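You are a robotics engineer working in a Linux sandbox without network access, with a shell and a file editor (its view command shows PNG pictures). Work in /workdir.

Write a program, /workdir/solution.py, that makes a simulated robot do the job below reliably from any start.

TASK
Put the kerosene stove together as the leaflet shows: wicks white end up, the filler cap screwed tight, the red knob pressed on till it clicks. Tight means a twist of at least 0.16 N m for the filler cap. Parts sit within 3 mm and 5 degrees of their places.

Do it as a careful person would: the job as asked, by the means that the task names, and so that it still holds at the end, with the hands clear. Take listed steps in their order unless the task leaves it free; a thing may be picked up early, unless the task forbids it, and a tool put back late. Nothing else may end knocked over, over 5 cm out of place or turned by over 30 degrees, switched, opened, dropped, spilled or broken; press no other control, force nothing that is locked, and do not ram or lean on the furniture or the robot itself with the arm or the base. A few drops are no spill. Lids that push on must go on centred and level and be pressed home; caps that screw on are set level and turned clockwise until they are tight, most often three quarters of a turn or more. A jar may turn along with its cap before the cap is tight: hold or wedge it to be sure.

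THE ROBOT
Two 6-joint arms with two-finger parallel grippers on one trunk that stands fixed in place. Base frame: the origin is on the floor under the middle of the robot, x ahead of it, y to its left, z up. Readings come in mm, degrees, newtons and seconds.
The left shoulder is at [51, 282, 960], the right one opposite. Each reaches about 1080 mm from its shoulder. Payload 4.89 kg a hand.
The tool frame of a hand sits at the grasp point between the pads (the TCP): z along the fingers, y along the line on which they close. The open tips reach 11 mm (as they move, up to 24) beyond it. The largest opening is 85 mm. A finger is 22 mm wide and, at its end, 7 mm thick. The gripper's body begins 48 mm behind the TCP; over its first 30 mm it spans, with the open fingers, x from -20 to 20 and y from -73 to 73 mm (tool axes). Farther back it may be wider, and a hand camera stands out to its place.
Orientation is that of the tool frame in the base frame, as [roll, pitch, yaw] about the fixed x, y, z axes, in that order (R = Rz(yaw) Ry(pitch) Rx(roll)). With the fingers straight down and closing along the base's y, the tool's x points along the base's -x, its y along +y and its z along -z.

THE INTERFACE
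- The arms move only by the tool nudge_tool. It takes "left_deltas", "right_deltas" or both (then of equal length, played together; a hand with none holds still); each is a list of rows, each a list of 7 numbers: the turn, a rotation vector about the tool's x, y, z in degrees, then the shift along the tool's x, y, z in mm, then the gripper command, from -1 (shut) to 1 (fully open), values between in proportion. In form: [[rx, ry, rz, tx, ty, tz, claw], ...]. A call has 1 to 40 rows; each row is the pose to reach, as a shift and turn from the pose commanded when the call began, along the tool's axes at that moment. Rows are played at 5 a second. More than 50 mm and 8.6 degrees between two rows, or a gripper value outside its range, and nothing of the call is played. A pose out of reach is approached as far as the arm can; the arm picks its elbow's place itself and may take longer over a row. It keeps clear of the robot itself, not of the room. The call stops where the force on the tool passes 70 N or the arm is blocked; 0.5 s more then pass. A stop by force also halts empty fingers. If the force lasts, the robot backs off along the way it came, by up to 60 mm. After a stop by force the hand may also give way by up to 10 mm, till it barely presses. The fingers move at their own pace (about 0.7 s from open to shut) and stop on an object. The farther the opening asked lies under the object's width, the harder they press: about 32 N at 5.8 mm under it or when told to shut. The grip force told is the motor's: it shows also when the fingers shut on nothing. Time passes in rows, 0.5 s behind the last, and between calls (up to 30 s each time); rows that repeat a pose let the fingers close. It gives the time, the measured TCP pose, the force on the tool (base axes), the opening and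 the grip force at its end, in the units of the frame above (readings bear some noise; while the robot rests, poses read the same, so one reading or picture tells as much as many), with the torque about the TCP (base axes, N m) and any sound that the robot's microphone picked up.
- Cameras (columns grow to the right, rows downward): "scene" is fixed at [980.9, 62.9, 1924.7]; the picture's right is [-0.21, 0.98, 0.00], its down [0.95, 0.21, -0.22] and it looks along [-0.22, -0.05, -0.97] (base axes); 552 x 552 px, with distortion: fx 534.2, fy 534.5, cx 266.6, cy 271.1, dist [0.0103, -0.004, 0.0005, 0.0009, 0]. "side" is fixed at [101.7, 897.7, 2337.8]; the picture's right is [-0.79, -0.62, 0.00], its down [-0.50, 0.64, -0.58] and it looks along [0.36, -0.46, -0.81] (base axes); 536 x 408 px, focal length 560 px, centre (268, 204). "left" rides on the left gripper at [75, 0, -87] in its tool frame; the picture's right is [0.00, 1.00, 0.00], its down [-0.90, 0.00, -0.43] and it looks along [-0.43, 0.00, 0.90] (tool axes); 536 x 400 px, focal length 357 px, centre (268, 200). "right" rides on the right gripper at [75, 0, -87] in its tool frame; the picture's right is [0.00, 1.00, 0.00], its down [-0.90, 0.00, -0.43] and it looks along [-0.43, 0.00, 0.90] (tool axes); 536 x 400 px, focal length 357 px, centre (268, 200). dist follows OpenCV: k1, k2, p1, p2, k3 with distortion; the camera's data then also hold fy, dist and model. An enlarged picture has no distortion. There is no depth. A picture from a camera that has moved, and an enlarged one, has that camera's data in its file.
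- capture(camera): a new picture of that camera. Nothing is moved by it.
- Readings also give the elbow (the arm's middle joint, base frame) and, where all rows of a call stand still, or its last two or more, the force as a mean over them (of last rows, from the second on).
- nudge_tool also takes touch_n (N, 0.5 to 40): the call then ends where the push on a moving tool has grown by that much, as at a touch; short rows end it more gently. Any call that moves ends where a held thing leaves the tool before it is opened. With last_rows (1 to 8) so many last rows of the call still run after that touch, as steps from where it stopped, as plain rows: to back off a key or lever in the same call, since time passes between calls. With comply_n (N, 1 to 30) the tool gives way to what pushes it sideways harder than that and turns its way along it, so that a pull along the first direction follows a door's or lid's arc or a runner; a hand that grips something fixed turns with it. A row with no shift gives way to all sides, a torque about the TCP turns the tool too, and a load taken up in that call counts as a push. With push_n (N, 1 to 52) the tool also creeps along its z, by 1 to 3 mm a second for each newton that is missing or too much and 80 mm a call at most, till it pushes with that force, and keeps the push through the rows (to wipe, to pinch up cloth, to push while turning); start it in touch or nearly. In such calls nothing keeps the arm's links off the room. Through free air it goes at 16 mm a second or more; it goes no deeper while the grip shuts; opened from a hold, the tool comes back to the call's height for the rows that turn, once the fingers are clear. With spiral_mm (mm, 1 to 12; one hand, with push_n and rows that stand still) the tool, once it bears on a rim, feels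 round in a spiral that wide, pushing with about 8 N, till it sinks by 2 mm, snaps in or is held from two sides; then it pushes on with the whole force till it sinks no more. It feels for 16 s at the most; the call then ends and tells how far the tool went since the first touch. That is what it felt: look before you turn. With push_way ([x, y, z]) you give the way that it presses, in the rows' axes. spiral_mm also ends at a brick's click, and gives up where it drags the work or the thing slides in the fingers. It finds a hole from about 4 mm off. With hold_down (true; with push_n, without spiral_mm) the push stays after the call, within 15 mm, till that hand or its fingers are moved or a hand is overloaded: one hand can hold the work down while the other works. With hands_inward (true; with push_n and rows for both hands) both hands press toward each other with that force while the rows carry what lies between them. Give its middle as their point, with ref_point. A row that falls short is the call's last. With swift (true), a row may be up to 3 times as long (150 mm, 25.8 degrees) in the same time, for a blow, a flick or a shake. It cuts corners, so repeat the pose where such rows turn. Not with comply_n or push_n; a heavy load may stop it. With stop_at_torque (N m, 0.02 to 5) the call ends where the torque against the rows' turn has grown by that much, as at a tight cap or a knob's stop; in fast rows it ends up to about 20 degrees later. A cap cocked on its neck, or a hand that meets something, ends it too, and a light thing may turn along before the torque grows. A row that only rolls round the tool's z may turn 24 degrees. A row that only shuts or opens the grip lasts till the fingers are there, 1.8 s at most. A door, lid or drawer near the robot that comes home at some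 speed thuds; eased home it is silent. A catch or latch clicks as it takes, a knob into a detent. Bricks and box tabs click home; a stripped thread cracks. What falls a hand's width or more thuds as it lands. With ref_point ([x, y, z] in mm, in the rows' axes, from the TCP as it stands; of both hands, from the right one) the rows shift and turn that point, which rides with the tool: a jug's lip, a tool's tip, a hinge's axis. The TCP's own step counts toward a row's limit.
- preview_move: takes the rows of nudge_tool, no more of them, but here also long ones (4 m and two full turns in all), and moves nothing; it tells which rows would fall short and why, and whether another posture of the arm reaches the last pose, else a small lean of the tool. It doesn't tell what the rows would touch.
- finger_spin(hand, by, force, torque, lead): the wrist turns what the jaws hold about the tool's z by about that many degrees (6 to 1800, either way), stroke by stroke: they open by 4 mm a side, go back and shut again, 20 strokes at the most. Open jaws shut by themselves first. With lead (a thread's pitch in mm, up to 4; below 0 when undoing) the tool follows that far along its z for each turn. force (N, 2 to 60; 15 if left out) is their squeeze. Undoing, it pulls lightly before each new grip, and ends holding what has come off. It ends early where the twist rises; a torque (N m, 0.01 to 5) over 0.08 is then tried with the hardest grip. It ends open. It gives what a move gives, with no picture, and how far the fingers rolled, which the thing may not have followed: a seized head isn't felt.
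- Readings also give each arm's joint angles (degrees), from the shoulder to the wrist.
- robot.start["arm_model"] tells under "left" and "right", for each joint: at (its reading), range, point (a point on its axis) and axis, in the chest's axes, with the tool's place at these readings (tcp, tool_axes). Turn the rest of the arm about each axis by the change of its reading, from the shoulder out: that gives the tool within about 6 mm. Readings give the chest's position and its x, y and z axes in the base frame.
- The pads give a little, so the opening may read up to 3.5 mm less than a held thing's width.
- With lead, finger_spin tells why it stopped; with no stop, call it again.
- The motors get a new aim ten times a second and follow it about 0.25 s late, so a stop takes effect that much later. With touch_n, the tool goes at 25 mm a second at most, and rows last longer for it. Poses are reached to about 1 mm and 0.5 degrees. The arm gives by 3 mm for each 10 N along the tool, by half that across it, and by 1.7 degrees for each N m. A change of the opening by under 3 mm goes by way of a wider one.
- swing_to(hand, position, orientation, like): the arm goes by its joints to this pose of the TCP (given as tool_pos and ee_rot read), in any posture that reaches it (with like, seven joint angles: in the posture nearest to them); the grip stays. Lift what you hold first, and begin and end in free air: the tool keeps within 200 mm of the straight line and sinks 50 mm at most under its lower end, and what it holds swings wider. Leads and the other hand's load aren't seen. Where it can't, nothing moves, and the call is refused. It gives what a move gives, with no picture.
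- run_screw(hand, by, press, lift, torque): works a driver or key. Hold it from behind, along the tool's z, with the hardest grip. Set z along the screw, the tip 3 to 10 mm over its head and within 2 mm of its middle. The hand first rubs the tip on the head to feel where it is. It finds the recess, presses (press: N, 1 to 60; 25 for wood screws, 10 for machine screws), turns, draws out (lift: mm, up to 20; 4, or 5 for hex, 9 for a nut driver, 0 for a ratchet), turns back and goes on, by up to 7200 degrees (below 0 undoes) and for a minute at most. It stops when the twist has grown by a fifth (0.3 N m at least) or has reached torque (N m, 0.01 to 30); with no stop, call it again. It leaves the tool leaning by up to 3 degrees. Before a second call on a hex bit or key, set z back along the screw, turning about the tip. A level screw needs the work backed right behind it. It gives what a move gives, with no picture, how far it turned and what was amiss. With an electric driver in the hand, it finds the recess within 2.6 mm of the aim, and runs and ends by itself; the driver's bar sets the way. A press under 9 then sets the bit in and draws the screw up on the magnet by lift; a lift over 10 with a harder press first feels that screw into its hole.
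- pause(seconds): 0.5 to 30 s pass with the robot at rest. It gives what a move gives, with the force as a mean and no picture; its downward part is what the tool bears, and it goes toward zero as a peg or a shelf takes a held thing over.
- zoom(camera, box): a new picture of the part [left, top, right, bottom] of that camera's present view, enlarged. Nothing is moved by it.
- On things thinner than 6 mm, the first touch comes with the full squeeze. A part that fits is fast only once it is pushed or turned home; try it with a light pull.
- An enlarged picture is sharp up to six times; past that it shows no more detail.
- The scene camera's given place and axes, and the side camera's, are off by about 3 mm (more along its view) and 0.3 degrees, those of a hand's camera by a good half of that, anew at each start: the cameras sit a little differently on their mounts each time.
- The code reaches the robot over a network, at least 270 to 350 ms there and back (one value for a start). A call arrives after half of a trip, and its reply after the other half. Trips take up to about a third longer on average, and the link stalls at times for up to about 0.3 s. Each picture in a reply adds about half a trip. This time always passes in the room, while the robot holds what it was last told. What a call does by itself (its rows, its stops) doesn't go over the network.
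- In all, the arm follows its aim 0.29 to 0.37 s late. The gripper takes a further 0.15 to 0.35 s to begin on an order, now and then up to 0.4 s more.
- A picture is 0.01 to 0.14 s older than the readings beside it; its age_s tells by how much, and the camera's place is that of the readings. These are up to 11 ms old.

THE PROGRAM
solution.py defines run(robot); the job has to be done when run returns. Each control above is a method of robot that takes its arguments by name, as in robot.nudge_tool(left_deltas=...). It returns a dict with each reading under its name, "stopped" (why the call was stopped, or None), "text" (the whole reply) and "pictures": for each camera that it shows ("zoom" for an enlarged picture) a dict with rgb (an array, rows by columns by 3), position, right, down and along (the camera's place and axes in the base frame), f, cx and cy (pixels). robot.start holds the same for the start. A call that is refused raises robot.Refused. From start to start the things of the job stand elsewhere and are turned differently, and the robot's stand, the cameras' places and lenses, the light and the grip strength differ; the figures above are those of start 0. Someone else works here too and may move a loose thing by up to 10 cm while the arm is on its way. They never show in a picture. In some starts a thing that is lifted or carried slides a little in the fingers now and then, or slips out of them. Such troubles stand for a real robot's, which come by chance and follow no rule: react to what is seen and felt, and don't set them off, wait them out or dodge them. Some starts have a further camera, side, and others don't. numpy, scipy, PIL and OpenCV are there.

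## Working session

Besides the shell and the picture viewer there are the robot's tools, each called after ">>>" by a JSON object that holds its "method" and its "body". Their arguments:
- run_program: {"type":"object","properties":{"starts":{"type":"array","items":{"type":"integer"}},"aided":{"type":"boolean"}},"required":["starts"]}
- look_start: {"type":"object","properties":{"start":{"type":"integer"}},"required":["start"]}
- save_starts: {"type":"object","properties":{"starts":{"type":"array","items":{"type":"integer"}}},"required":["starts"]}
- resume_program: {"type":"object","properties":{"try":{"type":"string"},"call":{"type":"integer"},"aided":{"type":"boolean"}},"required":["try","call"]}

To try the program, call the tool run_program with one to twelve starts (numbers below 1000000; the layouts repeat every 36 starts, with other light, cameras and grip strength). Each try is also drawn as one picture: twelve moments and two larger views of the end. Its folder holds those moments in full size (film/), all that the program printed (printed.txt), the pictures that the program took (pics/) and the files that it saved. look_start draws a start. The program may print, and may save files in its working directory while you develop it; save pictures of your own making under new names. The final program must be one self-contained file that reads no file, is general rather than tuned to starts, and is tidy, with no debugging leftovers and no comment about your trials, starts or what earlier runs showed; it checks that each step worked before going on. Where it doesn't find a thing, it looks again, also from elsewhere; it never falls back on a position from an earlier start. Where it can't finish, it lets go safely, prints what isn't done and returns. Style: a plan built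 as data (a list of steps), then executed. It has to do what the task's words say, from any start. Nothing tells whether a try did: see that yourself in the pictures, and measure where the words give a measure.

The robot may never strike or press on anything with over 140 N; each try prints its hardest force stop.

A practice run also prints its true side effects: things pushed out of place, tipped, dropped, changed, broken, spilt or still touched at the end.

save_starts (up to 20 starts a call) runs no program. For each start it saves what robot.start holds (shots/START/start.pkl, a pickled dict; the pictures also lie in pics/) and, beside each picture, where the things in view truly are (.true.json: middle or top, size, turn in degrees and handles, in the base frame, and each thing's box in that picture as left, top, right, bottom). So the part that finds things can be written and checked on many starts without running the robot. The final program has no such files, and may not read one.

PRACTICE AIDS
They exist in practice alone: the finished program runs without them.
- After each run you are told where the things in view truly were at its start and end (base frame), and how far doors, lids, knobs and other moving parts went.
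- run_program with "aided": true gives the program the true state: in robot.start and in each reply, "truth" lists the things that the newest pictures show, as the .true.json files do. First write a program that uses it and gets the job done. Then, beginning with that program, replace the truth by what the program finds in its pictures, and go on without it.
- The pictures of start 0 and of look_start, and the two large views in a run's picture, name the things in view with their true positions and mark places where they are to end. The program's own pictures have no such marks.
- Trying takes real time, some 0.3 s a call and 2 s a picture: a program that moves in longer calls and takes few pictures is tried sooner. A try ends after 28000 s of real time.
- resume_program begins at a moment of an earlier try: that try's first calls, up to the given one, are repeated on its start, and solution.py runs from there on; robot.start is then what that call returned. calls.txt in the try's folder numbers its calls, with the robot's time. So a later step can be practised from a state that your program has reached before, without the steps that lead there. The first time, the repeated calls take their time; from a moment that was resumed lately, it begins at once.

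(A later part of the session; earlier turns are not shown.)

```bash
cd /workdir; cat src/p1_parts.py
```

```text
"""Puts the kerosene stove together in the order of its leaflet.

The fixed camera shows roughly where the parts are. The hand cameras, calibrated on the stove
itself, measure each part before it is gripped, in the hand, and again on its seat.
Lengths are in mm, angles in degrees, forces in N.
"""
from dataclasses import dataclass, field
from functools import lru_cache
from typing import Callable

import cv2
import numpy as np
from scipy.ndimage import map_coordinates
from scipy.optimize import least_squares
from scipy.spatial.distance import cdist
from scipy.spatial.transform import Rotation

UP = np.array([0.0, 0.0, 1.0])
TABLE = 740.0       # height of the table top
SIDE_ROOM = 750.0   # how far to either side a hand may go
TILE = 120.0        # side of the squares in which the table is searched for a lost thing


class Trouble(Exception):
    """A step did not go as planned; it may be tried again."""


class Missing(Exception):
    """A thing is found by none of the cameras."""


# ------------------------------------------------------------------------------------ geometry

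def rotation(vector):
    return Rotation.from_rotvec(vector, degrees=True).as_matrix()


def rotation_vector(matrix):
    return Rotation.from_matrix(matrix).as_rotvec(degrees=True)


def polar(radius, angle, z=0.0):
    angle = np.radians(angle)
    return np.stack(np.broadcast_arrays(radius * np.cos(angle), radius * np.sin(angle), z), -1)


def bearing(vector):
    return float(np.degrees(np.arctan2(vector[1], vector[0])))


def wrap(angle):
    return (angle + 180.0) % 360.0 - 180.0


def flat(vector):
    """Length of a vector as seen from above."""
    return np.hypot(vector[..., 0], vector[..., 1])


def unit(vector):
    return vector / np.maximum(np.linalg.norm(vector, axis=-1, keepdims=True), 1e-9)


def from_line(points, a, b):
    """How far points lie from the line a-b, as seen from above."""
    span = (b - a)[:2]
    share = np.clip((points - a)[..., :2] @ span / max(span @ span, 1e-6), 0, 1)
    return flat(points - a - share[..., None] * (b - a))


@dataclass(frozen=True)
class Pose:
    p: np.ndarray
    R: np.ndarray = field(default_factory=lambda: np.eye(3))

    def __call__(self, points):
        return self.p + np.asarray(points, float) @ self.R.T

    def __matmul__(self, other):
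        return Pose(self(other.p), self.R @ other.R)

    def inverse(self):
        return Pose(-self.p @ self.R, self.R.T)

    def shifted(self, by):
        return Pose(self.p + by, self.R)

    def towards(self, other, share):
        swing = rotation(share * rotation_vector(self.R.T @ other.R))
        return Pose(self.p + share * (other.p - self.p), self.R @ swing)

    @property
    def yaw(self):
        return bearing(self.R[:, 0])

    @property
    def lean(self):
        return float(np.degrees(np.arccos(np.clip(self.R[2, 2], -1, 1))))


def standing(place, yaw=0.0):
    return Pose(np.array(place, float), rotation(yaw * UP))


def on_table(pose):
    return standing([*pose.p[:2], TABLE], pose.yaw)


# ------------------------------------------------------------------------------ the parts' shapes
# Each part has its own frame: the origin in the middle of its foot, z along its axis.

ORIGIN = np.zeros(3)
SPINDLE = polar(101.0, 0.0)
NECK = polar(101.0, -90.0)
SOCKETS = polar(102.0, 45.0 + 90.0 * np.arange(4))
WICK_HOLES = polar(39.0, 22.5 + 45.0 * np.arange(8))
WICK_STORE = [np.array([x, y, 5.0]) for y in (-19, 19) for x in (-54, -18, 18, 54)]
POST_STORE = [np.array([x, 0.0, 5.0]) for x in (-69, -23, 23, 69)]


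@dataclass(frozen=True)
class Solid:
    """An upright prism: all that lies between two radii from the line a-b."""
    outer: float
    bottom: float
    top: float
    inner: float = 0.0
    a: np.ndarray = field(default_factory=ORIGIN.copy)
    b: np.ndarray = None

    def ends(self):
        return np.array([self.a, self.a if self.b is None else self.b])

    def points(self):
        rims = [polar(self.outer, np.arange(0, 360, 15.0), z) for z in (self.bottom, self.top)]
        return np.vstack([rim + end for rim in rims for end in self.ends()])

    def beside(self, points, pose):
        """How far points lie to the side of it, as seen from above."""
        return from_line(points, *pose(self.ends() + [[0, 0, self.bottom], [0, 0, self.top]])) - self.outer

    def clearance(self, points):
        """How far points, given in its frame, are from it. Room beyond its ends counts threefold."""
        radius, z = from_line(points, *self.ends()), points[:, 2]
        return np.max([radius - self.outer, self.inner - radius, 3 * (z - self.top), 3 * (self.bottom - z)], 0)

    def summit(self, pose):
        return pose(self.points())[:, 2].max()

    def covers(self, eye, points, margin):
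        """Which points it hides from the eye, if it is wider by the margin (all in its frame)."""
        rays = points - eye + 1e-6
        levels = np.array([[self.bottom + 1.0], [self.top - 1.0]])
        enter, leave = np.sort(np.clip((levels - eye[2]) / rays[:, 2], 0, 1), 0)[..., None]
        a, b = self.ends()
        centres = np.linspace(a, b, int(flat(b - a) / self.outer) + 1)[:, None]
        first, span = (eye + enter * rays - centres)[..., :2], ((leave - enter) * rays)[:, :2]
        share = np.clip(-(first * span).sum(-1) / np.maximum((span * span).sum(-1), 1e-9), 0, 1)
        nearest, farthest = flat(first + share[..., None] * span), np.maximum(flat(first), flat(first + span))
        crosses = (nearest < self.outer + margin) & (farthest > self.inner - margin)
        return crosses.any(0) & (leave > enter)[:, 0]


def arc(eye, radius, z, side, span, centre=ORIGIN):
    """Part of a level circle: near to an eye above it (1) or far from it (-1); from below, the reverse."""
    count = int(np.clip(np.radians(span) * radius / 1.2, 8, 36))
    middle = bearing((eye - centre) * (side if eye[2] > z else -side))
    return centre + polar(radius, middle + np.linspace(-span, span, count), z)


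def circle(radius, z, centre=ORIGIN):
    return centre + polar(radius, np.linspace(0, 360, int(np.clip(3 * radius, 14, 64)), False), z)


def line(a, b, count=12):
    return np.linspace(a, b, count)


def flanks(eye, radius, bottom, top, centre=ORIGIN, count=12):
    """The two straight edges that an upright cylinder shows to the eye."""
    spread = np.degrees(np.arccos(min(radius / max(flat(eye - centre), 1e-6), 1.0)))
    feet = centre + polar(radius, bearing(eye - centre) + np.array([-spread, spread]))
    return [line(foot + bottom * UP, foot + top * UP, count) for foot in feet]


def tank_outline(eye):
    curves = [circle(4.29, 100.3, hole) for hole in WICK_HOLES]
    for socket in SOCKETS:
        curves += [circle(6.16, 105.0, socket), arc(eye, 10.0, 104.6, -1, 80, socket),
                   arc(eye, 10.2, 75.7, 1, 60, socket), *flanks(eye, 10.2, 79, 101, socket, 6)]
    return curves + [circle(49.25, 100.3), arc(eye, 71.5, 83.0, -1, 80), arc(eye, 71.5, 75.0, 1, 70),
                     arc(eye, 124.4, 73.7, -1, 80), arc(eye, 124.1, 0.0, 1, 60),
                     arc(eye, 24.1, 106.2, -1, 80), arc(eye, 11.9, 75.5, 1, 80, NECK),
                     arc(eye, 7.7, 75.0, 1, 70, SPINDLE)]


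def knob_outline(eye):
    return [arc(eye, 13.0, 17.3, -1, 80), arc(eye, 12.5, 17.3, 1, 60), arc(eye, 13.1, 0.0, 1, 65),
            *flanks(eye, 13.3, 3, 12, count=6)]


def cap_outline(eye):
    return [arc(eye, 14.0, 14.5, -1, 80), arc(eye, 13.3, 14.0, 1, 60), arc(eye, 14.1, 0.0, 1, 65),
            *flanks(eye, 14.1, 3, 11, count=6)]


def wick_outline(eye):
    return [arc(eye, 3.15, 42.1, -1, 65), arc(eye, 3.9, 30.4, 1, 60), arc(eye, 3.4, 0.0, 1, 55),
            *flanks(eye, 3.9, 3, 28), *flanks(eye, 3.8, 32, 38, count=5)]


def post_outline(eye):
    point = [line(low[0], high[0], 4) for low, high in zip(flanks(eye, 3.6, 140, 141), flanks(eye, 1.2, 145, 146))]
    return [arc(eye, 5.8, 135.3, 1, 70), arc(eye, 5.2, 0.0, 1, 55), *point,
            *flanks(eye, 5.95, 3, 132, count=24)]


def spreader_outline(eye):
    return [arc(eye, 30.7, 11.8, -1, 85), arc(eye, 30.7, 7.8, 1, 80), arc(eye, 6.8, 11.8, 1, 65),
            arc(eye, 6.9, 26.1, -1, 65), *flanks(eye, 6.8, 14, 24, count=5)]


def tube_outline(radius, height):
    def outline(eye):
        return [arc(eye, radius + 0.4, height - 0.8, -1, 85), arc(eye, radius - 2.7, height + 0.2, 1, 80),
                arc(eye, radius - 0.3, 0.0, 1, 60), *flanks(eye, radius, 6, height - 8)]
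    return outline


def ring_outline(eye):
    curves = [arc(eye, 118.0, 5.0, -1, 85), arc(eye, 118.0, 0.0, 1, 85), arc(eye, 84.2, 5.0, 1, 85),
              arc(eye, 84.2, 0.0, -1, 85)]
    for hole, angle in zip(SOCKETS, range(0, 360, 90)):
        along, across = polar(1.0, angle), polar(2.75, angle + 90)
        across = across * np.sign(across @ eye)
        curves += [arc(eye, 4.5, 5.0, 1, 80, hole),
                   line(60 * along - across + 21.1 * UP, 78 * along - across + 21.1 * UP, 6),
                   line(60 * along + across + 6.0 * UP, 78 * along + across + 6.0 * UP, 6)]
    return curves


def block_outline(length, width, height):
    def outline(eye):
        corners = np.array([[1, 1], [-1, 1], [-1, -1], [1, -1], [1, 1]]) * [length / 2, width / 2]
        curves = []
        for a, b in zip(corners, corners[1:]):
            z = 0.0 if (eye[:2] - a) @ (a + b) > 0 else height
            curves.append(line([*(0.9 * a + 0.1 * b), z], [*(0.1 * a + 0.9 * b), z], 16))
        return curves
    return outline


# Tints are weights on the logarithms of red, green and blue; a part stands out from the table by 1.
GREEN, RED, BRASS = np.array([-4, 4, 0]), np.array([1.6, -1.6, 0]), np.array([0, 1.8, -1.8])
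WOOD, DARK, SLATE = np.array([3, 0, -3]), np.full(3, -0.7), np.array([0, -6, 6])


def probes(tint, radius, z, beside, heights, count=20):
    """Points on a circle that bear the tint, each with points beside it that show the table."""
    return [(tint, polar(radius, angle, z), [polar(beside, angle, height) for height in heights])
            for angle in np.linspace(0, 360, count, False) + 9]


def tube_probes(tint, radius, height):
    return (probes(tint, radius, height / 2, radius + 5, (0, height), 28)
            + probes(tint, radius, height / 2, radius - 6, (0, height), 10))


def block_probes(length, width, height):
    edge = [(u, v) for u in np.linspace(-1, 1, 6) for v in (-1, 1)]
    edge += [(u, v) for u in (-1, 1) for v in (-0.6, 0, 0.6)]
    return [(WOOD, np.array([u * (length / 2 - 4), v * (width / 2 - 4), height]),
             [np.array([u * (length / 2 + 5), v * (width / 2 + 5), z]) for z in (0, height)])
            for u, v in edge]


@dataclass(frozen=True)
class Grip:
    """How a part is held."""
    tips: float             # height of the finger tips over its foot
    width: float            # opening while it is held
    approach: float         # opening on the way to it
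    release: float          # opening that lets it go
    tilts: tuple            # leans of the tool that may be used
    floor: float = -np.inf  # height over its foot that the corners of the tips must clear
    ahead: float = 0.0      # how far the middle of the pads lies beyond its axis
    aside: float = 0.0      # how far from its axis the pinch lies, along the line of closing


@dataclass(frozen=True, eq=False)
class Kind:
    name: str
    solids: list
    outline: Callable
    probes: list = ()
    symmetry: float = 0.0   # turn after which it looks the same; 0 for round things
    grip: Grip = None

    @property
    def radius(self):
        return max(solid.outer + flat(solid.ends()).max() for solid in self.solids)

    @property
    def height(self):
        return max(solid.top for solid in self.solids)

    @property
    def size(self):
        return max(self.radius, self.height / 2)

    @property
    def middle(self):
        return self.height / 2 * UP

    def points(self):
        return np.vstack([solid.points() for solid in self.solids])

    def turned(self, pose, turn):
        """The pose after a turn about the part's middle."""
        return Pose(pose(self.middle) - turn @ pose.R @ self.middle, turn @ pose.R)

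    def lying(self, place, heading):
        """The pose in which it lies on that place with its top towards the heading."""
        upright = standing(place + self.radius * UP - self.middle, heading)
        return self.turned(upright, rotation(polar(90.0, heading + 90)))


ANY_TILT = (0, 8, 15, 22, 29, 36, 43, 50)
ROD_TILTS = (0, 8, 15, 22, 29, 36, 43, -43, 50, -50, 57, -57)
ALL_TILTS = (0, *(side * tilt for tilt in (15, 22, 29, 36, 43, 50, 57, 75, 90) for side in (1, -1)))
TANK = Kind('tank',
            [Solid(124, 0, 75), Solid(71, 73, 84), Solid(49.5, 82, 100), Solid(24.5, 98, 108),
             Solid(4, 73, 94, a=SPINDLE), Solid(10, 73, 90, a=NECK),
             *(Solid(10, 73, 105, a=socket) for socket in SOCKETS)],
            tank_outline,
            probes(GREEN, 115, 75, 130, (0, 75)) + probes(GREEN, 80, 75, 64, (85,))
            + [(BRASS, NECK + polar(4, a, 89), [NECK + polar(19, a, 76)]) for a in range(0, 360, 45)],
            360, Grip(99, 48.1, 62, 62, ANY_TILT[:4], floor=97.5, ahead=6))
KNOB = Kind('red knob', [Solid(13.4, 0, 18)], knob_outline, probes(RED, 8, 15, 19, (0, 18), 12),
            0, Grip(5, 26.9, 45, 42, ANY_TILT[:5], floor=0.5))
CAP = Kind('filler cap', [Solid(14.4, 0, 15)], cap_outline, probes(BRASS, 9, 13, 20, (0, 16), 12),
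           0, Grip(4, 28.6, 47, 44, (0,), floor=0.5))
WICK = Kind('wick', [Solid(4, 0, 42)], wick_outline, grip=Grip(28, 8.0, 22, 17, ROD_TILTS))
POST = Kind('post', [Solid(6, 0, 146)], post_outline, grip=Grip(119, 11.4, 28, 24, ROD_TILTS))
INNER = Kind('inner chimney', [Solid(28, 0, 75, 25)], tube_outline(28, 75),
             tube_probes(DARK, 26.5, 75), 0, Grip(55, 55.2, 75, 70, ANY_TILT[:7]))
SPREADER = Kind('flame spreader', [Solid(31, 0, 11), Solid(6.5, 11, 27)], spreader_outline,
                probes(DARK, 26, 11, 36, (11,), 14) + probes(SLATE, 18, 11, 38, (11,), 14),
                0, Grip(14, 13.2, 32, 28, ANY_TILT[:5], floor=11.5))
OUTER = Kind('outer chimney', [Solid(53, 0, 95, 50)], tube_outline(53, 95),
             tube_probes(DARK, 51.5, 95), 0, Grip(78, 4.1, 16, 10, ANY_TILT[:5], aside=51.5))
SHIELD = Kind('heat shield', [Solid(75.5, 0, 110, 72.5)], tube_outline(75.5, 110),
              tube_probes(GREEN, 74, 110), 0, Grip(91, 3.6, 16, 11, ANY_TILT[:5], aside=74))
RING = Kind('pan support',
            [Solid(118, 0, 4.7, 84),
             *(Solid(2.5, 4.7, 21.5, a=polar(54, a), b=polar(116, a)) for a in range(0, 360, 90))],
            ring_outline,
            probes(DARK, 113, 5, 123, (0,)) + probes(SLATE, 92, 5, 76, (0,))
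            + [(DARK, polar(r, a, 14), [polar(r, a + 14, 0), polar(r, a - 14, 0)])
               for a in range(0, 360, 90) for r in (60, 68, 76)],
            90, Grip(7, 65.7, 85, 80, ANY_TILT[:4], floor=5.5, aside=83))
WICK_BLOCK = Kind('wick block', [Solid(40, 0, 17, a=polar(-46, 0), b=polar(46, 0))],
                  block_outline(145, 75, 17), block_probes(145, 75, 17), 180)
POST_BLOCK = Kind('post block', [Solid(32, 0, 30, a=polar(-74, 0), b=polar(74, 0))],
                  block_outline(190, 60, 30), block_probes(190, 60, 30), 180)
RODS, TUBES = (WICK, POST), (INNER, OUTER, SHIELD)


class Thing:
    """A part or a block, and what is known of its whereabouts."""

    def __init__(self, kind, place=None, on=None):
        self.kind = kind
        self.on = on                # the block, the tank or the arm that bears it; None if it is loose
        self.place = place          # its pose in the frame of what bears it
        self.lost = place is None
        self.source = None          # what bore it, and where, before it was last gripped
        self.seat = None            # the seat that it was picked for

    @property
    def pose(self):
        return self.on.pose @ self.place if self.on else self.place

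    @property
    def held(self):
        return self.on is not None and not isinstance(self.on, Thing)

    @property
    def known(self):
        return not self.lost and (self.on is None or self.held or self.on.known)

    @property
    def stands(self):
        """Whether it stands flat on the table."""
        return self.on is None and self.place.lean < 4 and abs(self.place.p[2] - TABLE) < 3

    @property
    def middle(self):
        return self.pose(self.kind.middle)

    def points(self):
        return self.pose(self.kind.points())

    def note(self, pose, on):
        self.on, self.place = on, on.pose.inverse() @ pose if on else pose

    def room(self, points):
        """How far points lie from its footprint."""
        return self.kind.solids[0].beside(points, self.pose)

    def covers(self, eye, points, margin):
        inward = self.pose.inverse()
        eye, points = inward(eye), inward(points)
        return np.any([solid.covers(eye, points, margin) for solid in self.kind.solids], 0)
```

```bash
cd /workdir; cat src/p2_sight.py
```

```text
# ------------------------------------------------------------------------------------- pictures

class View:
    """One picture and the camera that took it."""

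    def __init__(self, picture, arm=None):
        self.rgb, self.arm = picture['rgb'], arm
        u, _, vt = np.linalg.svd(np.array([picture['right'], picture['down'], picture['along']]).T)
        self.told = Pose(np.array(picture['position'], float), u @ vt)
        self.focal = np.array([picture['f'], picture.get('fy', picture['f'])])
        self.centre = np.array([picture['cx'], picture['cy']]) - 0.5
        self.distortion = picture.get('dist')
        self.size = np.array(self.rgb.shape[1::-1])
        self.hidden = np.zeros(self.rgb.shape[:2], np.uint8)
        self.tones = cv2.GaussianBlur(np.sqrt(self.rgb.astype(np.float32) + 4) * 16, (0, 0), 0.7)
        self.slack = 0.35 if arm and arm.calibrated else 0.8        # how far an outline may be off
        self.fields = {}

    @property
    def camera(self):
        return self.told.shifted(-self.arm.bias) @ self.arm.mount_error if self.arm else self.told

    def project(self, points, camera=None):
        camera = camera or self.camera
        local = (points - camera.p) @ camera.R
        xy = local[..., :2] / np.maximum(local[..., 2:], 1.0)
        if self.distortion is not None:
            k1, k2, p1, p2, k3 = self.distortion
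            x, y = np.moveaxis(np.clip(xy, -1.5, 1.5), -1, 0)
            r2 = x * x + y * y
            gain = 1 + r2 * (k1 + r2 * (k2 + r2 * k3))
            xy = np.stack([x * gain + 2 * p1 * x * y + p2 * (r2 + 2 * x * x),
                           y * gain + p1 * (r2 + 2 * y * y) + 2 * p2 * x * y], -1)
        return self.centre + self.focal * xy

    def scale(self, point):
        """Pixels to the mm at that point."""
        return self.focal[0] / np.linalg.norm(point - self.told.p)

    def at(self, image, pixels):
        spot = np.clip(np.round(pixels).astype(int), 0, self.size - 1)
        return image[spot[..., 1], spot[..., 0]]

    def shows(self, pixels):
        return np.all((pixels > 3) & (pixels < self.size - 4), -1) & (self.at(self.hidden, pixels) == 0)

    def hide(self, bodies):
        """Marks what these convex bodies cover."""
        for corners in bodies:
            if self.camera.inverse()(corners)[:, 2].min() > 20:
                hull = cv2.convexHull(self.project(corners).astype(np.int32))
                cv2.fillConvexPoly(self.hidden, hull, 1)
                cv2.polylines(self.hidden, [hull], True, 1, 5)

    def edge_field(self, blur):
        """For each pixel a complex number: twice the angle of its edge, near 1 in size if clear."""
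        blur = max(round(2 * blur) / 2, 0.5)
        if blur not in self.fields:
            tones = cv2.GaussianBlur(self.tones, (0, 0), blur)
            gx, gy = (cv2.Sobel(tones, cv2.CV_32F, *order, scale=0.125) for order in ((1, 0), (0, 1)))
            edges = ((gx + 1j * gy) ** 2).sum(-1) / ((gx ** 2 + gy ** 2).sum(-1) + 16 / (1 + blur ** 2))
            edges[[0, -1]] = edges[:, [0, -1]] = 0
            self.fields[blur] = edges
        return np.where(self.hidden, 0, self.fields[blur])

    def nearest_edges(self, pixels, normals, reach):
        """Offsets along the normals to the clearest edges within reach, and which were found."""
        steps = np.arange(-reach - 1, reach + 1.01, 0.25)
        rays = pixels[:, None] + steps[:, None] * normals[:, None]
        tones = np.stack([map_coordinates(self.tones[..., channel], [rays[..., 1], rays[..., 0]],
                                          order=1, mode='nearest') for channel in range(3)], -1)
        slope, steps = np.linalg.norm(tones[:, 4:] - tones[:, :-4], axis=-1), steps[2:-2]
        peak = (slope[:, 1:-1] >= slope[:, :-2]) & (slope[:, 1:-1] > slope[:, 2:])
        merit = peak * slope[:, 1:-1] * np.exp(-(steps[1:-1] / reach) ** 2)
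        best, rows = merit.argmax(1) + 1, np.arange(len(pixels))
        before, top, after = (slope[rows, best + k] for k in (-1, 0, 1))
        offsets = steps[best] + 0.125 * (before - after) / np.minimum(before - 2 * top + after, -1e-6)
        return offsets, (merit.max(1) > 0) & (top > 2.5)


def moved(pose, motion, pivot):
    """The pose after a shift (first three) and a turn about the pivot (last three)."""
    turn = rotation(motion[3:])
    return Pose(pivot + turn @ (pose.p - pivot) + motion[:3], turn @ pose.R)


def lattice(**ranges):
    """All motions on a grid, from (reach, step) for any of x, y, z, rx, ry, rz."""
    axes = [np.arange(-reach, reach + step / 2, step)
            for reach, step in (ranges.get(name, (0, 1)) for name in ('x', 'y', 'z', 'rx', 'ry', 'rz'))]
    return np.stack(np.meshgrid(*axes, indexing='ij'), -1).reshape(-1, 6)


class Match:
    """Lays the outline of a part over pictures of it, in which other things may cover it."""

    def __init__(self, kind, views, others=()):
        self.kind, self.views, self.others = kind, views, others

    def traces(self, pose):
        """For each view: the outline's visible points, their pixels and their normals there."""
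        for view in self.views:
            eye = view.camera.p
            curves = self.kind.outline(pose.inverse()(eye))
            points = np.vstack(curves)
            ahead = points + 0.1 * unit(np.vstack([np.gradient(curve, axis=0) for curve in curves]))
            pixels = view.project(pose(points))
            normals = unit(view.project(pose(ahead)) - pixels)[:, ::-1] * [1, -1]
            seen = view.shows(pixels) & ~Thing(self.kind, pose).covers(eye, pose(points), -1.0)
            for other in self.others:
                seen &= ~other.covers(eye, pose(points), 0.8)
            if seen.sum() > 5:
                yield view, points[seen], pixels[seen], normals[seen]

    def scores(self, pose, motions, pivot, tolerance):
        """For each motion, how well the moved outline lies on edges (up to 1)."""
        turns, total, count = rotation(motions[:, 3:]).transpose(0, 2, 1), np.zeros(len(motions)), 0
        for view, points, _, normals in self.traces(pose):
            edges = view.edge_field(tolerance * view.scale(pose.p))
            for some in (slice(k, k + 500) for k in range(0, len(motions), 500)):
                places = (pose(points) - pivot) @ turns[some] + (pivot + motions[some, None, :3])
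                total[some] += (view.at(edges, view.project(places)) @ (normals @ [1, -1j]) ** 2).real
            count += len(points)
        return total / max(count, 20)

    def search(self, poses, motions, pivot, tolerance):
        """The best that the motions make of any of the poses."""
        scores = np.array([self.scores(pose, motions, pivot, tolerance) for pose in poses])
        start, motion = np.unravel_index(scores.argmax(), scores.shape)
        return moved(poses[start], motions[motion], pivot)

    def merit(self, pose, tolerance):
        return self.scores(pose, lattice(), pose.p, tolerance)[0]

    def roam(self, poses):
        """The best that a random search, narrowing in rounds, makes of any of the poses."""
        kind, random = self.kind, np.random.default_rng(0)
        turn = np.degrees(1 / max(kind.size, 30))
        for spread, keep in ((8.0, 16), (4.0, 8), (2.0, 4), (1.0, 1)):
            motions = np.vstack([np.zeros(6), random.normal(0, spread * np.repeat([1, turn], 3), (3000, 6))])
            tolerance = 0.4 + spread / 4
            poses = [self.search([pose], motions, pose(kind.middle), tolerance) for pose in poses]
            poses = sorted(poses, key=lambda pose: -self.merit(pose, tolerance))[:keep]
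        return poses[0]

    def tint(self, tint, points):
        """How strong a tint is at these points, summed over the views."""
        return sum(np.median(np.log(view.at(view.tones, view.project(points))) @ tint) for view in self.views)

    def extent(self, pose):
        """How many points of the outline are in sight."""
        return sum(len(points) for _, points, _, _ in self.traces(pose))

    def sightings(self, pose, reach):
        """The edges found within so many mm of the outline."""
        found = []
        for view, points, pixels, normals in self.traces(pose):
            offsets, good = view.nearest_edges(pixels, normals, max(1.5, reach * view.scale(pose.p)))
            found.append((view, points[good], (pixels + offsets[:, None] * normals)[good], normals[good]))
        return found

    @staticmethod
    def misses(pose, sightings):
        return np.concatenate([np.zeros(0)] + [((view.project(pose(points)) - pixels) * normals).sum(1)
                                               for view, points, pixels, normals in sightings])

    def refine(self, pose, freedom, pivot, reaches=(2.0, 1.0, 0.6)):
        """Fits the pose; freedom tells how far it may be off in each of the six motions."""
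        basis = np.diag(np.array(freedom, float))
        basis = basis[basis.any(1)]
        amounts = np.zeros(len(basis))
        for reach in reaches:
            sightings = self.sightings(moved(pose, amounts @ basis, pivot), reach)
            amounts = least_squares(
                lambda x: np.append(self.misses(moved(pose, x @ basis, pivot), sightings), 0.7 * x),
                amounts, loss='cauchy', f_scale=max(reach, 0.5), max_nfev=15).x
        return moved(pose, amounts @ basis, pivot)

    def support(self, pose):
        """The share of the visible outline that lies on an edge of the right direction."""
        hits = []
        for view, _, pixels, normals in self.traces(pose):
            slack = max(0.8, view.slack * view.scale(pose.p))
            offsets, good = view.nearest_edges(pixels, normals, 2 * slack)
            edges = view.at(view.edge_field(0.8), pixels + offsets[:, None] * normals)
            aligned = (edges * (normals @ [1, -1j]) ** 2).real > 0.6 * np.abs(edges)
            hits += list(good & aligned & (np.abs(offsets) < slack))
        return sum(hits) / max(len(hits), 20)

    def fit_standing(self, pose, reach):
        """Fits a thing that stands flat on the table, up to so far from where it is expected."""
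        turn = 4 if self.kind.symmetry else 0
        pose = self.search([pose], lattice(x=(reach, 1.5), y=(reach, 1.5), rz=(turn, 1)), pose.p, 1.0)
        pose = self.search([pose], lattice(x=(3, 0.5), y=(3, 0.5), rz=(turn / 4, 0.5)), pose.p, 0.4)
        return self.refine(pose, (3, 3, 0, 0, 0, turn / 2), pose.p, (1.5, 1.0, 0.6))

    def fit_stored(self, pose):
        """Fits a wick or a post that leans in its hole."""
        lean = np.degrees(6 / self.kind.height)
        pose = self.search([pose], lattice(rx=(lean, lean / 8), ry=(lean, lean / 8)), pose.p, 0.7)
        return self.refine(pose, (0.5, 0.5, 0, 2, 2, 0), pose.p, (1.2, 0.6))

    def polish(self, pose, pivot):
        turn = 2 if self.kind.symmetry or pose.lean > 20 else 0
        return self.refine(pose, (3, 3, 3, 3, 3, turn), pivot, (1.5, 0.8, 0.5))

    def fit_free(self, pose, pivot, tool=None):
        """Fits all freedoms of a part. If it is not near the pose, it may have slid in the tool."""
        lean = np.degrees(1.5 / max(self.kind.height, self.kind.radius, 30))
        searches = [([pose], lattice()),
                    ([pose], lattice(x=(3, 1.5), y=(3, 1.5), z=(12, 1.5), rx=(5 * lean, lean), ry=(5 * lean, lean)))]
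        if tool:
            swings = [moved(pose, np.r_[0, 0, 0, angle * tool.R[:, 1]], pivot)
                      for angle in np.arange(-30, 30, 1.5 * lean)]
            slides = lattice(x=(12, 1.5), z=(21, 1.5))[:, :3] @ tool.R.T
            searches.append((swings, np.hstack([slides, 0 * slides])))
        best = (-1.0, pose)
        for (poses, motions), enough in zip(searches, (0.72, 0.6, 0)):
            fit = self.polish(self.search(poses, motions, pivot, 1.0), pivot)
            best = max(best, (self.support(fit), fit), key=lambda entry: entry[0])
            if best[0] > enough:
                break
        return best[1]

    def right_way_round(self, pose):
        """Fits a part both ways round, and tells which end is its top."""
        kind = self.kind

        def likelihood(option):
            if kind is WICK:
                return self.tint(BRASS, option(line(3 * UP, 10 * UP))) - self.tint(BRASS, option(line(32 * UP, 39 * UP)))
            if kind in TUBES:
                return option.R[2, 2] - 0.3 * option.R[0, 2]
            return self.support(option) + 0.1 * option.R[2, 2]

        options = (pose, kind.turned(pose, rotation(180 * pose.R[:, 1])))
        return max((self.polish(option, option(kind.middle)) for option in options), key=likelihood)


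class Survey:
    """The table as a picture shows it from above, for finding things by their tints."""
    STEP, BORDER = 2.0, 70

    def __init__(self, view):
        self.view, self.layers = view, {}
        self.logs = np.log(view.rgb.astype(np.float32) + 6)
        self.xs, self.ys = np.arange(420, 1320, self.STEP), np.arange(-860, 800, self.STEP)
        self.grid = np.stack(np.meshgrid(self.xs, self.ys, TABLE, indexing='ij'), -1)[:, :, 0]
        top = self.rectified(0)
        middle = (np.abs(self.grid[..., 0] - 870) < 200) & (np.abs(self.grid[..., 1]) < 480)
        self.colour = np.nanmedian(top[middle], 0)
        self.edge = max(self.near_edge(top[:, np.abs(self.ys - y) < 200]) for y in (-200, 200))

    def rectified(self, z):
        pixels = self.view.project(self.grid + z * UP).astype(np.float32)
        return cv2.remap(self.logs, pixels[..., 0], pixels[..., 1], cv2.INTER_LINEAR,
                         borderValue=(np.nan,) * 3)

    def near_edge(self, strip):
        """Where the dark floor gives way to the table."""
        rise = np.nan_to_num(strip[4:, :, 1] - strip[:-4, :, 1])
        return self.xs[2:-2][np.median(rise, 1)[self.xs[2:-2] < 800].argmax()]

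    def layer(self, tint, z):
        """How strong the tint is at that height, and how much the colour there is the table's."""
        if (tuple(tint), z) not in self.layers:
            logs = np.nan_to_num(self.rectified(z) - self.colour)
            cast = np.hypot(0.6 * (logs[..., 0] - logs[..., 1]), logs[..., 1] - logs[..., 2])
            bare = np.clip(1.7 - cast / 0.1, 0.4, 1) if tint is not GREEN else np.ones_like(cast)
            self.layers[tuple(tint), z] = logs @ tint.astype(np.float32), bare
        return self.layers[tuple(tint), z]

    def tint_scores(self, kind, yaw, cells):
        """How well the probes of a kind stand out from the table, for each of the cells."""
        def shifted(image, offset):
            steps = np.round(turn @ offset / self.STEP).astype(int)
            return image[tuple(slice(c.start + k, c.stop + k, c.step) for c, k in zip(cells, steps))]

        total, turn = 0, rotation(yaw * UP)
        for tint, point, beside in kind.probes:
            own, best = shifted(self.layer(tint, point[2])[0], point), -0.5
            for spot in beside:
                other, bare = (shifted(image, spot) for image in self.layer(tint, spot[2]))
                best = np.maximum(best, np.minimum(own - other, 1) * bare)
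            total = total + best
        return total / len(kind.probes)

    def candidates(self, kind, others, count):
        """The best places for such a thing on the table, clear of the others, with their scores."""
        whole = [slice(self.BORDER, len(axis) - self.BORDER, 2) for axis in (self.xs, self.ys)]
        places = self.grid[tuple(whole)]
        yaws = np.linspace(0, kind.symmetry, 18 if kind.symmetry == 180 else 1, False)
        score = np.max([self.tint_scores(kind, yaw, whole) for yaw in yaws], 0)
        score[places[..., 0] < self.edge] = -1
        for other in others:
            score[other.room(places) < 0.7 * kind.solids[0].outer] = -1
        for _ in range(count):
            cell = np.unravel_index(score.argmax(), score.shape)
            score[flat(places - places[cell]) < 40] = -1
            near = [slice(c.start + 2 * k - 2, c.start + 2 * k + 3) for c, k in zip(whole, cell)]
            yaws = np.arange(0, kind.symmetry or 1, 3.0)
            fine = np.array([self.tint_scores(kind, yaw, near) for yaw in yaws])
            weights = np.exp((fine - fine.max()) / 0.02)
            place = np.average(self.grid[tuple(near)].reshape(-1, 3), 0, weights.sum(0).ravel())
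            yield float(fine.max()), standing(place, yaws[weights.sum((1, 2)).argmax()])

    def guesses(self, kind, others):
        """Likely places for such a thing, the best first. Tubes have little colour, so outlines count too."""
        found = list(self.candidates(kind, others, 30 if kind is INNER else 8 if kind in TUBES else 2))
        if kind in TUBES:
            match = Match(kind, [self.view])
            found = [(score, match.search([pose], lattice(x=(32, 2), y=(32, 2)), pose.p, 1.5))
                     for score, pose in found]
            found = [(min(score + 0.3, match.merit(pose, 1.5)), pose) for score, pose in found
                     if all(other.room(pose.p) > 0.7 * kind.radius for other in others)]
        return [pose for score, pose in sorted(found, key=lambda entry: -entry[0])[:5] if score > 0.45]
```

```bash
cd /workdir; cat src/p3_arm.py
```

```text
# ------------------------------------------------------------------------------------- the arms

CAMERA_MOUNT = Pose(np.array([75.0, 0.0, -87.0]),
                    np.array([[0, 1, 0], [-0.9025, 0, -0.4306], [-0.4306, 0, 0.9025]]).T)
PICTURE = np.array([536.0, 400.0])
FOCAL = 357.4
FELL_SHORT = 'it fell short of its aim'


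def tool_axes(heading, tilt=0.0):
    """Fingers down but leaning towards the heading, the camera on the side they lean away from."""
    return rotation(heading * UP) @ rotation([0, -tilt, 0]) @ np.diag([-1.0, 1.0, -1.0])


def heading_of(tool):
    return wrap(bearing(tool.R[:, 1]) - 90)


def between(start, goal, share):
    """A tool pose on the way from one to another; the wrist never takes the way round the back."""
    turn = heading_of(goal) - heading_of(start)
    straight = start.towards(Pose(goal.p, rotation(-turn * UP) @ goal.R), share)
    return Pose(straight.p, rotation(share * turn * UP) @ straight.R)


def strides(start, goal, step):
    """How many rows it takes from one tool pose to another, at so many mm a row."""
    return max(np.linalg.norm(goal.p - start.p) / step, np.linalg.norm(rotation_vector(start.R.T @ goal.R)) / 7.5)


def zoom_box(pixels, size, limit):
    """The part of a picture to enlarge so that it shows these pixels; None if that gains little."""
    low, high = np.clip([pixels.min(0) - 10, pixels.max(0) + 10], 0, size)
    zoom = min(limit, (size / np.maximum(high - low, 1)).min())
    corner = np.clip((low + high - size / zoom) / 2, 0, size - size / zoom)
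    return [int(v) for v in (*corner, *(corner + size / zoom))] if zoom > 1.2 else None


def photograph(robot, camera, box=None):
    if box:
        return robot.zoom(camera=camera, box=box)['pictures']['zoom']
    return robot.capture(camera=camera)['pictures'][camera]


def tip_reach(gap):
    """How far the finger tips stand out beyond the tool's grasp point."""
    return float(np.interp(gap, [30, 56, 85], [24, 20, 11]))


def hand_bodies(gap):
    """The hand as convex bodies in its own frame: two pads, two links, the palm, then the rest."""
    half, tip = gap / 2, tip_reach(gap)
    pad = [(half, tip), (half + 7, tip), (half + 7, tip - 6), (half + 14, tip - 13),
           (half + 14, tip - 39), (half, tip - 39)]
    link = [(half + 3, tip - 39), (half + 14, tip - 36), (half + 30, tip - 46),
            (max(63, half + 31), -68), (35, -80), (8, -60)]

    def box(y, low, high):
        return [(-y, low), (y, low), (y, high), (-y, high)]

    sections = [(np.multiply(shape, (side, 1)), (-width, width))
                for shape, width in ((pad, 11), (link, 19)) for side in (1, -1)]
    sections += [(box(30, -80, -48), (-20, 20)), (box(38, -300, -78), (-38, 38)),
                 (box(16, -120, -80), (66, 101)), (box(12, -126, -100), (38, 66)),
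                 (box(20, -124, -82), (-54, -28))]
    return [np.array([[(x, y, z) for y, z in shape] for x in xs], float) for shape, xs in sections]


@lru_cache(maxsize=None)
def hand_points(gap):
    """Points on the hand's surface: those of the pads, and all the others."""
    clouds = []
    for near, far in hand_bodies(gap):
        rim = np.vstack([np.linspace(a, b, int(np.linalg.norm(b - a) / 9) + 1, False)
                         for a, b in zip(near, np.roll(near, 1, 0))])
        depth = far[0] - near[0]
        clouds.append(np.vstack([rim + share * depth for share in np.linspace(0, 1, 4)]))
    return np.vstack(clouds[:2]), np.vstack(clouds[2:])


class Arm:
    """One arm: where it is, where it was told to be, and what it holds."""

    def __init__(self, robot, name):
        self.robot, self.name, self.side = robot, name, 1 if name == 'left' else -1
        self.base = np.array([60.0, 420.0 * self.side, 960.0])
        self.read(robot.start)
        self.aim, self.gap = self.pose, min(self.opening, 85.0)
        self.biases, self.bias = [], np.zeros(3)
        self.mount_error, self.calibrated = Pose(ORIGIN), False
        self.load, self.reply = None, None

    def read(self, reply):
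        angles = reply[f'{self.name}_ee_rot']
        self.pose = Pose(np.array(reply[f'{self.name}_tool_pos'], float),
                         Rotation.from_euler('xyz', angles, degrees=True).as_matrix())
        self.force = np.array(reply[f'{self.name}_force'], float)
        self.opening = float(reply[f'{self.name}_finger_gap'])
        return reply

    def wrist(self, tool):
        """For a tool pose: the heading of the arm's plane, and where the two wrist joints lie."""
        outer = tool([0, 0, -242])
        offset = np.degrees(np.arcsin(min(134 / flat(outer - self.base), 1)))
        heading = bearing(outer - self.base) + self.side * offset
        return heading, outer - 100 * unit(np.cross(tool.R[:, 2], polar(1.0, heading + 90))), outer

    def spare(self, tool):
        """How much of its reach the arm has left with that tool pose."""
        heading, inner, _ = self.wrist(tool)
        return 817 - np.hypot((inner - self.base) @ polar(1.0, heading), inner[2] - self.base[2])

    def twist(self, tool):
        """How far the last joint is turned from its middle with that tool pose."""
        heading, inner, outer = self.wrist(tool)
        joint = np.degrees(np.arccos(np.clip(unit(inner - outer) @ tool.R[:, 0], -1, 1)))
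        return max(joint, abs(heading_of(tool) - heading))

    def wrist_points(self, tool):
        """Points on the underside of the wrist."""
        heading, inner, outer = self.wrist(tool)
        underside = np.vstack([circle(15, -55)[::5], circle(50, -30)[::4]])
        return np.vstack([centre + underside for centre in (outer, inner, inner + polar(110 * self.side, heading + 90))])

    def raised(self, tool, level):
        """The tool pose lifted to that level, or as near to it as the arm reaches."""
        lifts = np.linspace(max(level - tool.p[2], 0), 0, 16)
        return tool.shifted(next((z for z in lifts if self.spare(tool.shifted(z * UP)) > 5), 0) * UP)

    def move(self, *poses, gap=None, step=35.0, rest=1, **guards):
        """Goes through the poses in straight lines. Tells why it stopped early, if it did."""
        self.gap = self.gap if gap is None else gap
        path, setbacks = [self.aim], 0
        for pose in poses:
            start = path[-1]
            count = int(np.ceil(strides(start, pose, step)))
            path += [start.towards(pose, (k + 1) / count) for k in range(count)]
        path = path[1:] + [path[-1]] * max(rest, len(path) == 1)
        while path:
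            stopped = self.play(path[:40], guards)
            if not stopped:
                path = path[40:]
            elif setbacks < 2 and ('left the tool' in stopped or stopped == FELL_SHORT):
                # Word of a slip may come a call late, and a hand that fell short may yet get there.
                path, setbacks = path[np.argmin([strides(self.aim, pose, step) for pose in path]):], setbacks + 1
            else:
                return stopped
        return None

    def play(self, path, guards):
        steps = [self.aim.inverse() @ pose for pose in path]
        rows = [[*map(float, rotation_vector(step.R)), *map(float, step.p), self.gap / 42.5 - 1]
                for step in steps]
        self.reply = self.read(self.robot.nudge_tool(**{f'{self.name}_deltas': rows}, **guards))
        travelled, stopped = np.linalg.norm(path[-1].p - self.aim.p), self.reply['stopped']
        if not stopped and 'push_n' not in guards and flat(self.pose.p - path[-1].p) > 8:
            stopped, self.aim = FELL_SHORT, self.pose
        elif stopped and list(guards) == ['touch_n'] and 'left the tool' not in stopped:
            way = path[-1].p - self.aim.p
            share = np.clip((self.pose.p - self.aim.p) @ way / max(way @ way, 1e-6), 0, 1)
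            self.aim = self.aim.towards(path[-1], share)
        elif stopped or 'push_n' in guards:
            self.aim = self.pose
        elif travelled > 20 and np.linalg.norm(self.force) < 1.8:
            self.aim = path[-1].towards(self.pose, 0.3)
        else:
            self.aim = path[-1]
        if self.load and self.opening < 0.5 * self.load.kind.grip.width:
            thing = self.release()
            thing.lost = True
            raise Trouble(f'the {thing.kind.name} slipped out of the fingers')
        return stopped

    def release(self):
        """Notes that the load is no longer in the hand."""
        thing, self.load = self.load, None
        thing.note(thing.pose, None)
        return thing

    def go(self, *poses, **options):
        """Moves where nothing is expected to be in the way."""
        stopped = self.move(*poses, **options)
        if stopped:
            raise Trouble(f'the {self.name} hand was stopped on its way: {stopped}')

    def rise(self, by, **options):
        return self.move(self.aim.shifted(by * UP), **options)

    def spin(self, by, **options):
        """Turns what is held along a thread. Tells whether the torque asked for was reached."""
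        self.reply = self.read(self.robot.finger_spin(hand=self.name, by=by, force=20, lead=1.5 * np.sign(by).item(),
                                                      **options))
        self.aim, self.gap = self.pose, self.opening
        return 'torque asked' in self.reply['text']

    def hears(self, *sounds):
        return any(sound in self.reply['text'] for sound in sounds)

    def correct(self, target):
        """Moves by as much as the tool is off the target, whatever its load makes it sag."""
        turn = target.R @ self.pose.R.T
        self.go(Pose(self.aim.p + target.p - self.pose.p, turn @ self.aim.R), step=8)

    def look(self, points=None):
        """A picture from the hand's camera, enlarged to these points if any are given."""
        box = None
        if points is not None:
            local = (self.pose @ CAMERA_MOUNT).inverse()(points)
            box = zoom_box(PICTURE / 2 + FOCAL * local[:, :2] / np.maximum(local[:, 2:], 30), PICTURE, 4)
        view = View(photograph(self.robot, self.name, box), self)
        if not self.calibrated:
            self.biases.append(view.told.p - self.pose(CAMERA_MOUNT.p))
            self.bias = np.mean(self.biases, 0)
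        self.pose = view.told.shifted(-self.bias) @ CAMERA_MOUNT.inverse()
        view.hide(self.bodies()[:5])
        return view

    def bodies(self):
        return [self.pose(body.reshape(-1, 3)) for body in hand_bodies(self.opening)]

    def viewpoint(self, point, distance, offset, tilt):
        """The tool pose that faces the camera to a point, leaning as much more as the reach asks."""
        for lean in range(tilt, 66, 5):
            axes = tool_axes(bearing(point - self.base) + offset, lean)
            tool = Pose(point - axes @ CAMERA_MOUNT([0, 0, distance]), axes)
            if self.spare(tool) > 15:
                break
        return tool

    def parking(self):
        return Pose(np.array([400.0, 330.0 * self.side, 1040.0]), tool_axes(0))


# ------------------------------------------------------------------------------ planning a grasp

def holds(thing, tilts):
    """Tool poses, in the part's frame, that hold it."""
    kind, grip = thing.kind, thing.kind.grip
    for tilt in tilts:
        sine, cosine = np.sin(np.radians(abs(tilt))), np.cos(np.radians(tilt))
        ahead, height = grip.ahead, max(grip.tips, grip.floor + 1 + 11 * sine)
        if grip.aside:
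            # A wall is pinched only so deep that the links behind the pads pass over its rim.
            depth = min(kind.height - height, 42 * cosine - 20 * sine - 3)
            if depth < 3:
                continue
            ahead, height = (depth + 11 * sine) * sine / cosine / 2, kind.height - depth
        elif lies(thing.pose):
            # The corners of the pads stay above what it lies on.
            ahead = min(ahead, kind.radius - 0.8 - 11 * cosine)
        axes = tool_axes(0, tilt)
        for aside in {grip.aside, -grip.aside}:
            tips = np.array([ahead if tilt >= 0 else -ahead, aside, height])
            yield tilt, Pose(tips - tip_reach(grip.width) * axes[:, 2], axes)


def lies(pose):
    return pose.lean > 70


def way_off(pose):
    """The direction in which the fingers come off a part in that pose."""
    return unit(UP + pose.R[:, 2]) if pose.lean > 20 else UP


def equals(kind, pose):
    """The poses of a part that differ only by a turn that does not matter to a grip or a seat."""
    first = bearing(pose.R[2]) if pose.lean > 10 and not kind.symmetry else 0
    return [pose @ standing(ORIGIN, first + yaw) for yaw in range(0, 360, 90 if kind is RING else 10)]


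class Clutter:
    """What the hand has to keep clear of."""

    def __init__(self, things):
        self.solids = [(thing, thing.pose, solid, solid.summit(thing.pose))
                       for thing in things for solid in thing.kind.solids]

    def crowding(self, arm, tool, gap, target):
        """A cost for all that the hand comes near to; only the pads may be at the target."""
        pads, others = (tool(points) for points in hand_points(gap))
        others = np.vstack([others, arm.wrist_points(tool)])
        whole = np.vstack([pads, others])
        rooms = [3 * (others[:, 2].min() - TABLE), SIDE_ROOM - np.abs(whole[:, 1]).max()]
        for thing, pose, solid, top in self.solids:
            points = others if thing is target else whole
            points = points[points[:, 2] < top + 4]
            if len(points):
                rooms.append(solid.clearance(pose.inverse()(points)).min())
        rooms = np.array(rooms)
        return (1.5 * np.maximum(10 - rooms, 0) + 60 * (rooms < 1)).sum()

    def headroom(self, points, margin):
        """How far these points have to rise to pass over everything within the margin."""
        needs = [TABLE + 12 - points[:, 2].min()]
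        for _, pose, solid, top in self.solids:
            low = points[points[:, 2] < top + 150]
            over = low[solid.beside(low, pose) < margin]
            if len(over):
                needs.append(top + 14 - over[:, 2].min())
        return max(needs)

    def best_tool(self, arm, frames, hold, gap, target, lift):
        """Of these equal poses of a part, the one that the arm holds best: (cost, tool pose)."""
        options = []
        for tool in (frame @ hold for frame in frames):
            if tool.lean > 118 and abs(heading_of(tool)) < 165:
                spare, twist = min(arm.spare(tool), arm.spare(tool.shifted(lift * UP))), arm.twist(tool)
                if spare > 3 and twist < 150:
                    strain = 0.08 * twist + 0.3 * max(twist - 60, 0) + 0.4 * max(25 - spare, 0)
                    options.append((strain + 300 * max(abs(tool.R[2, 1]) - 0.09, 0), tool))
        best = (np.inf, None)
        for cost, tool in sorted(options, key=lambda option: option[0]):
            if cost < best[0]:
                best = min(best, (cost + self.crowding(arm, tool, gap, target), tool), key=lambda o: o[0])
        return best
```

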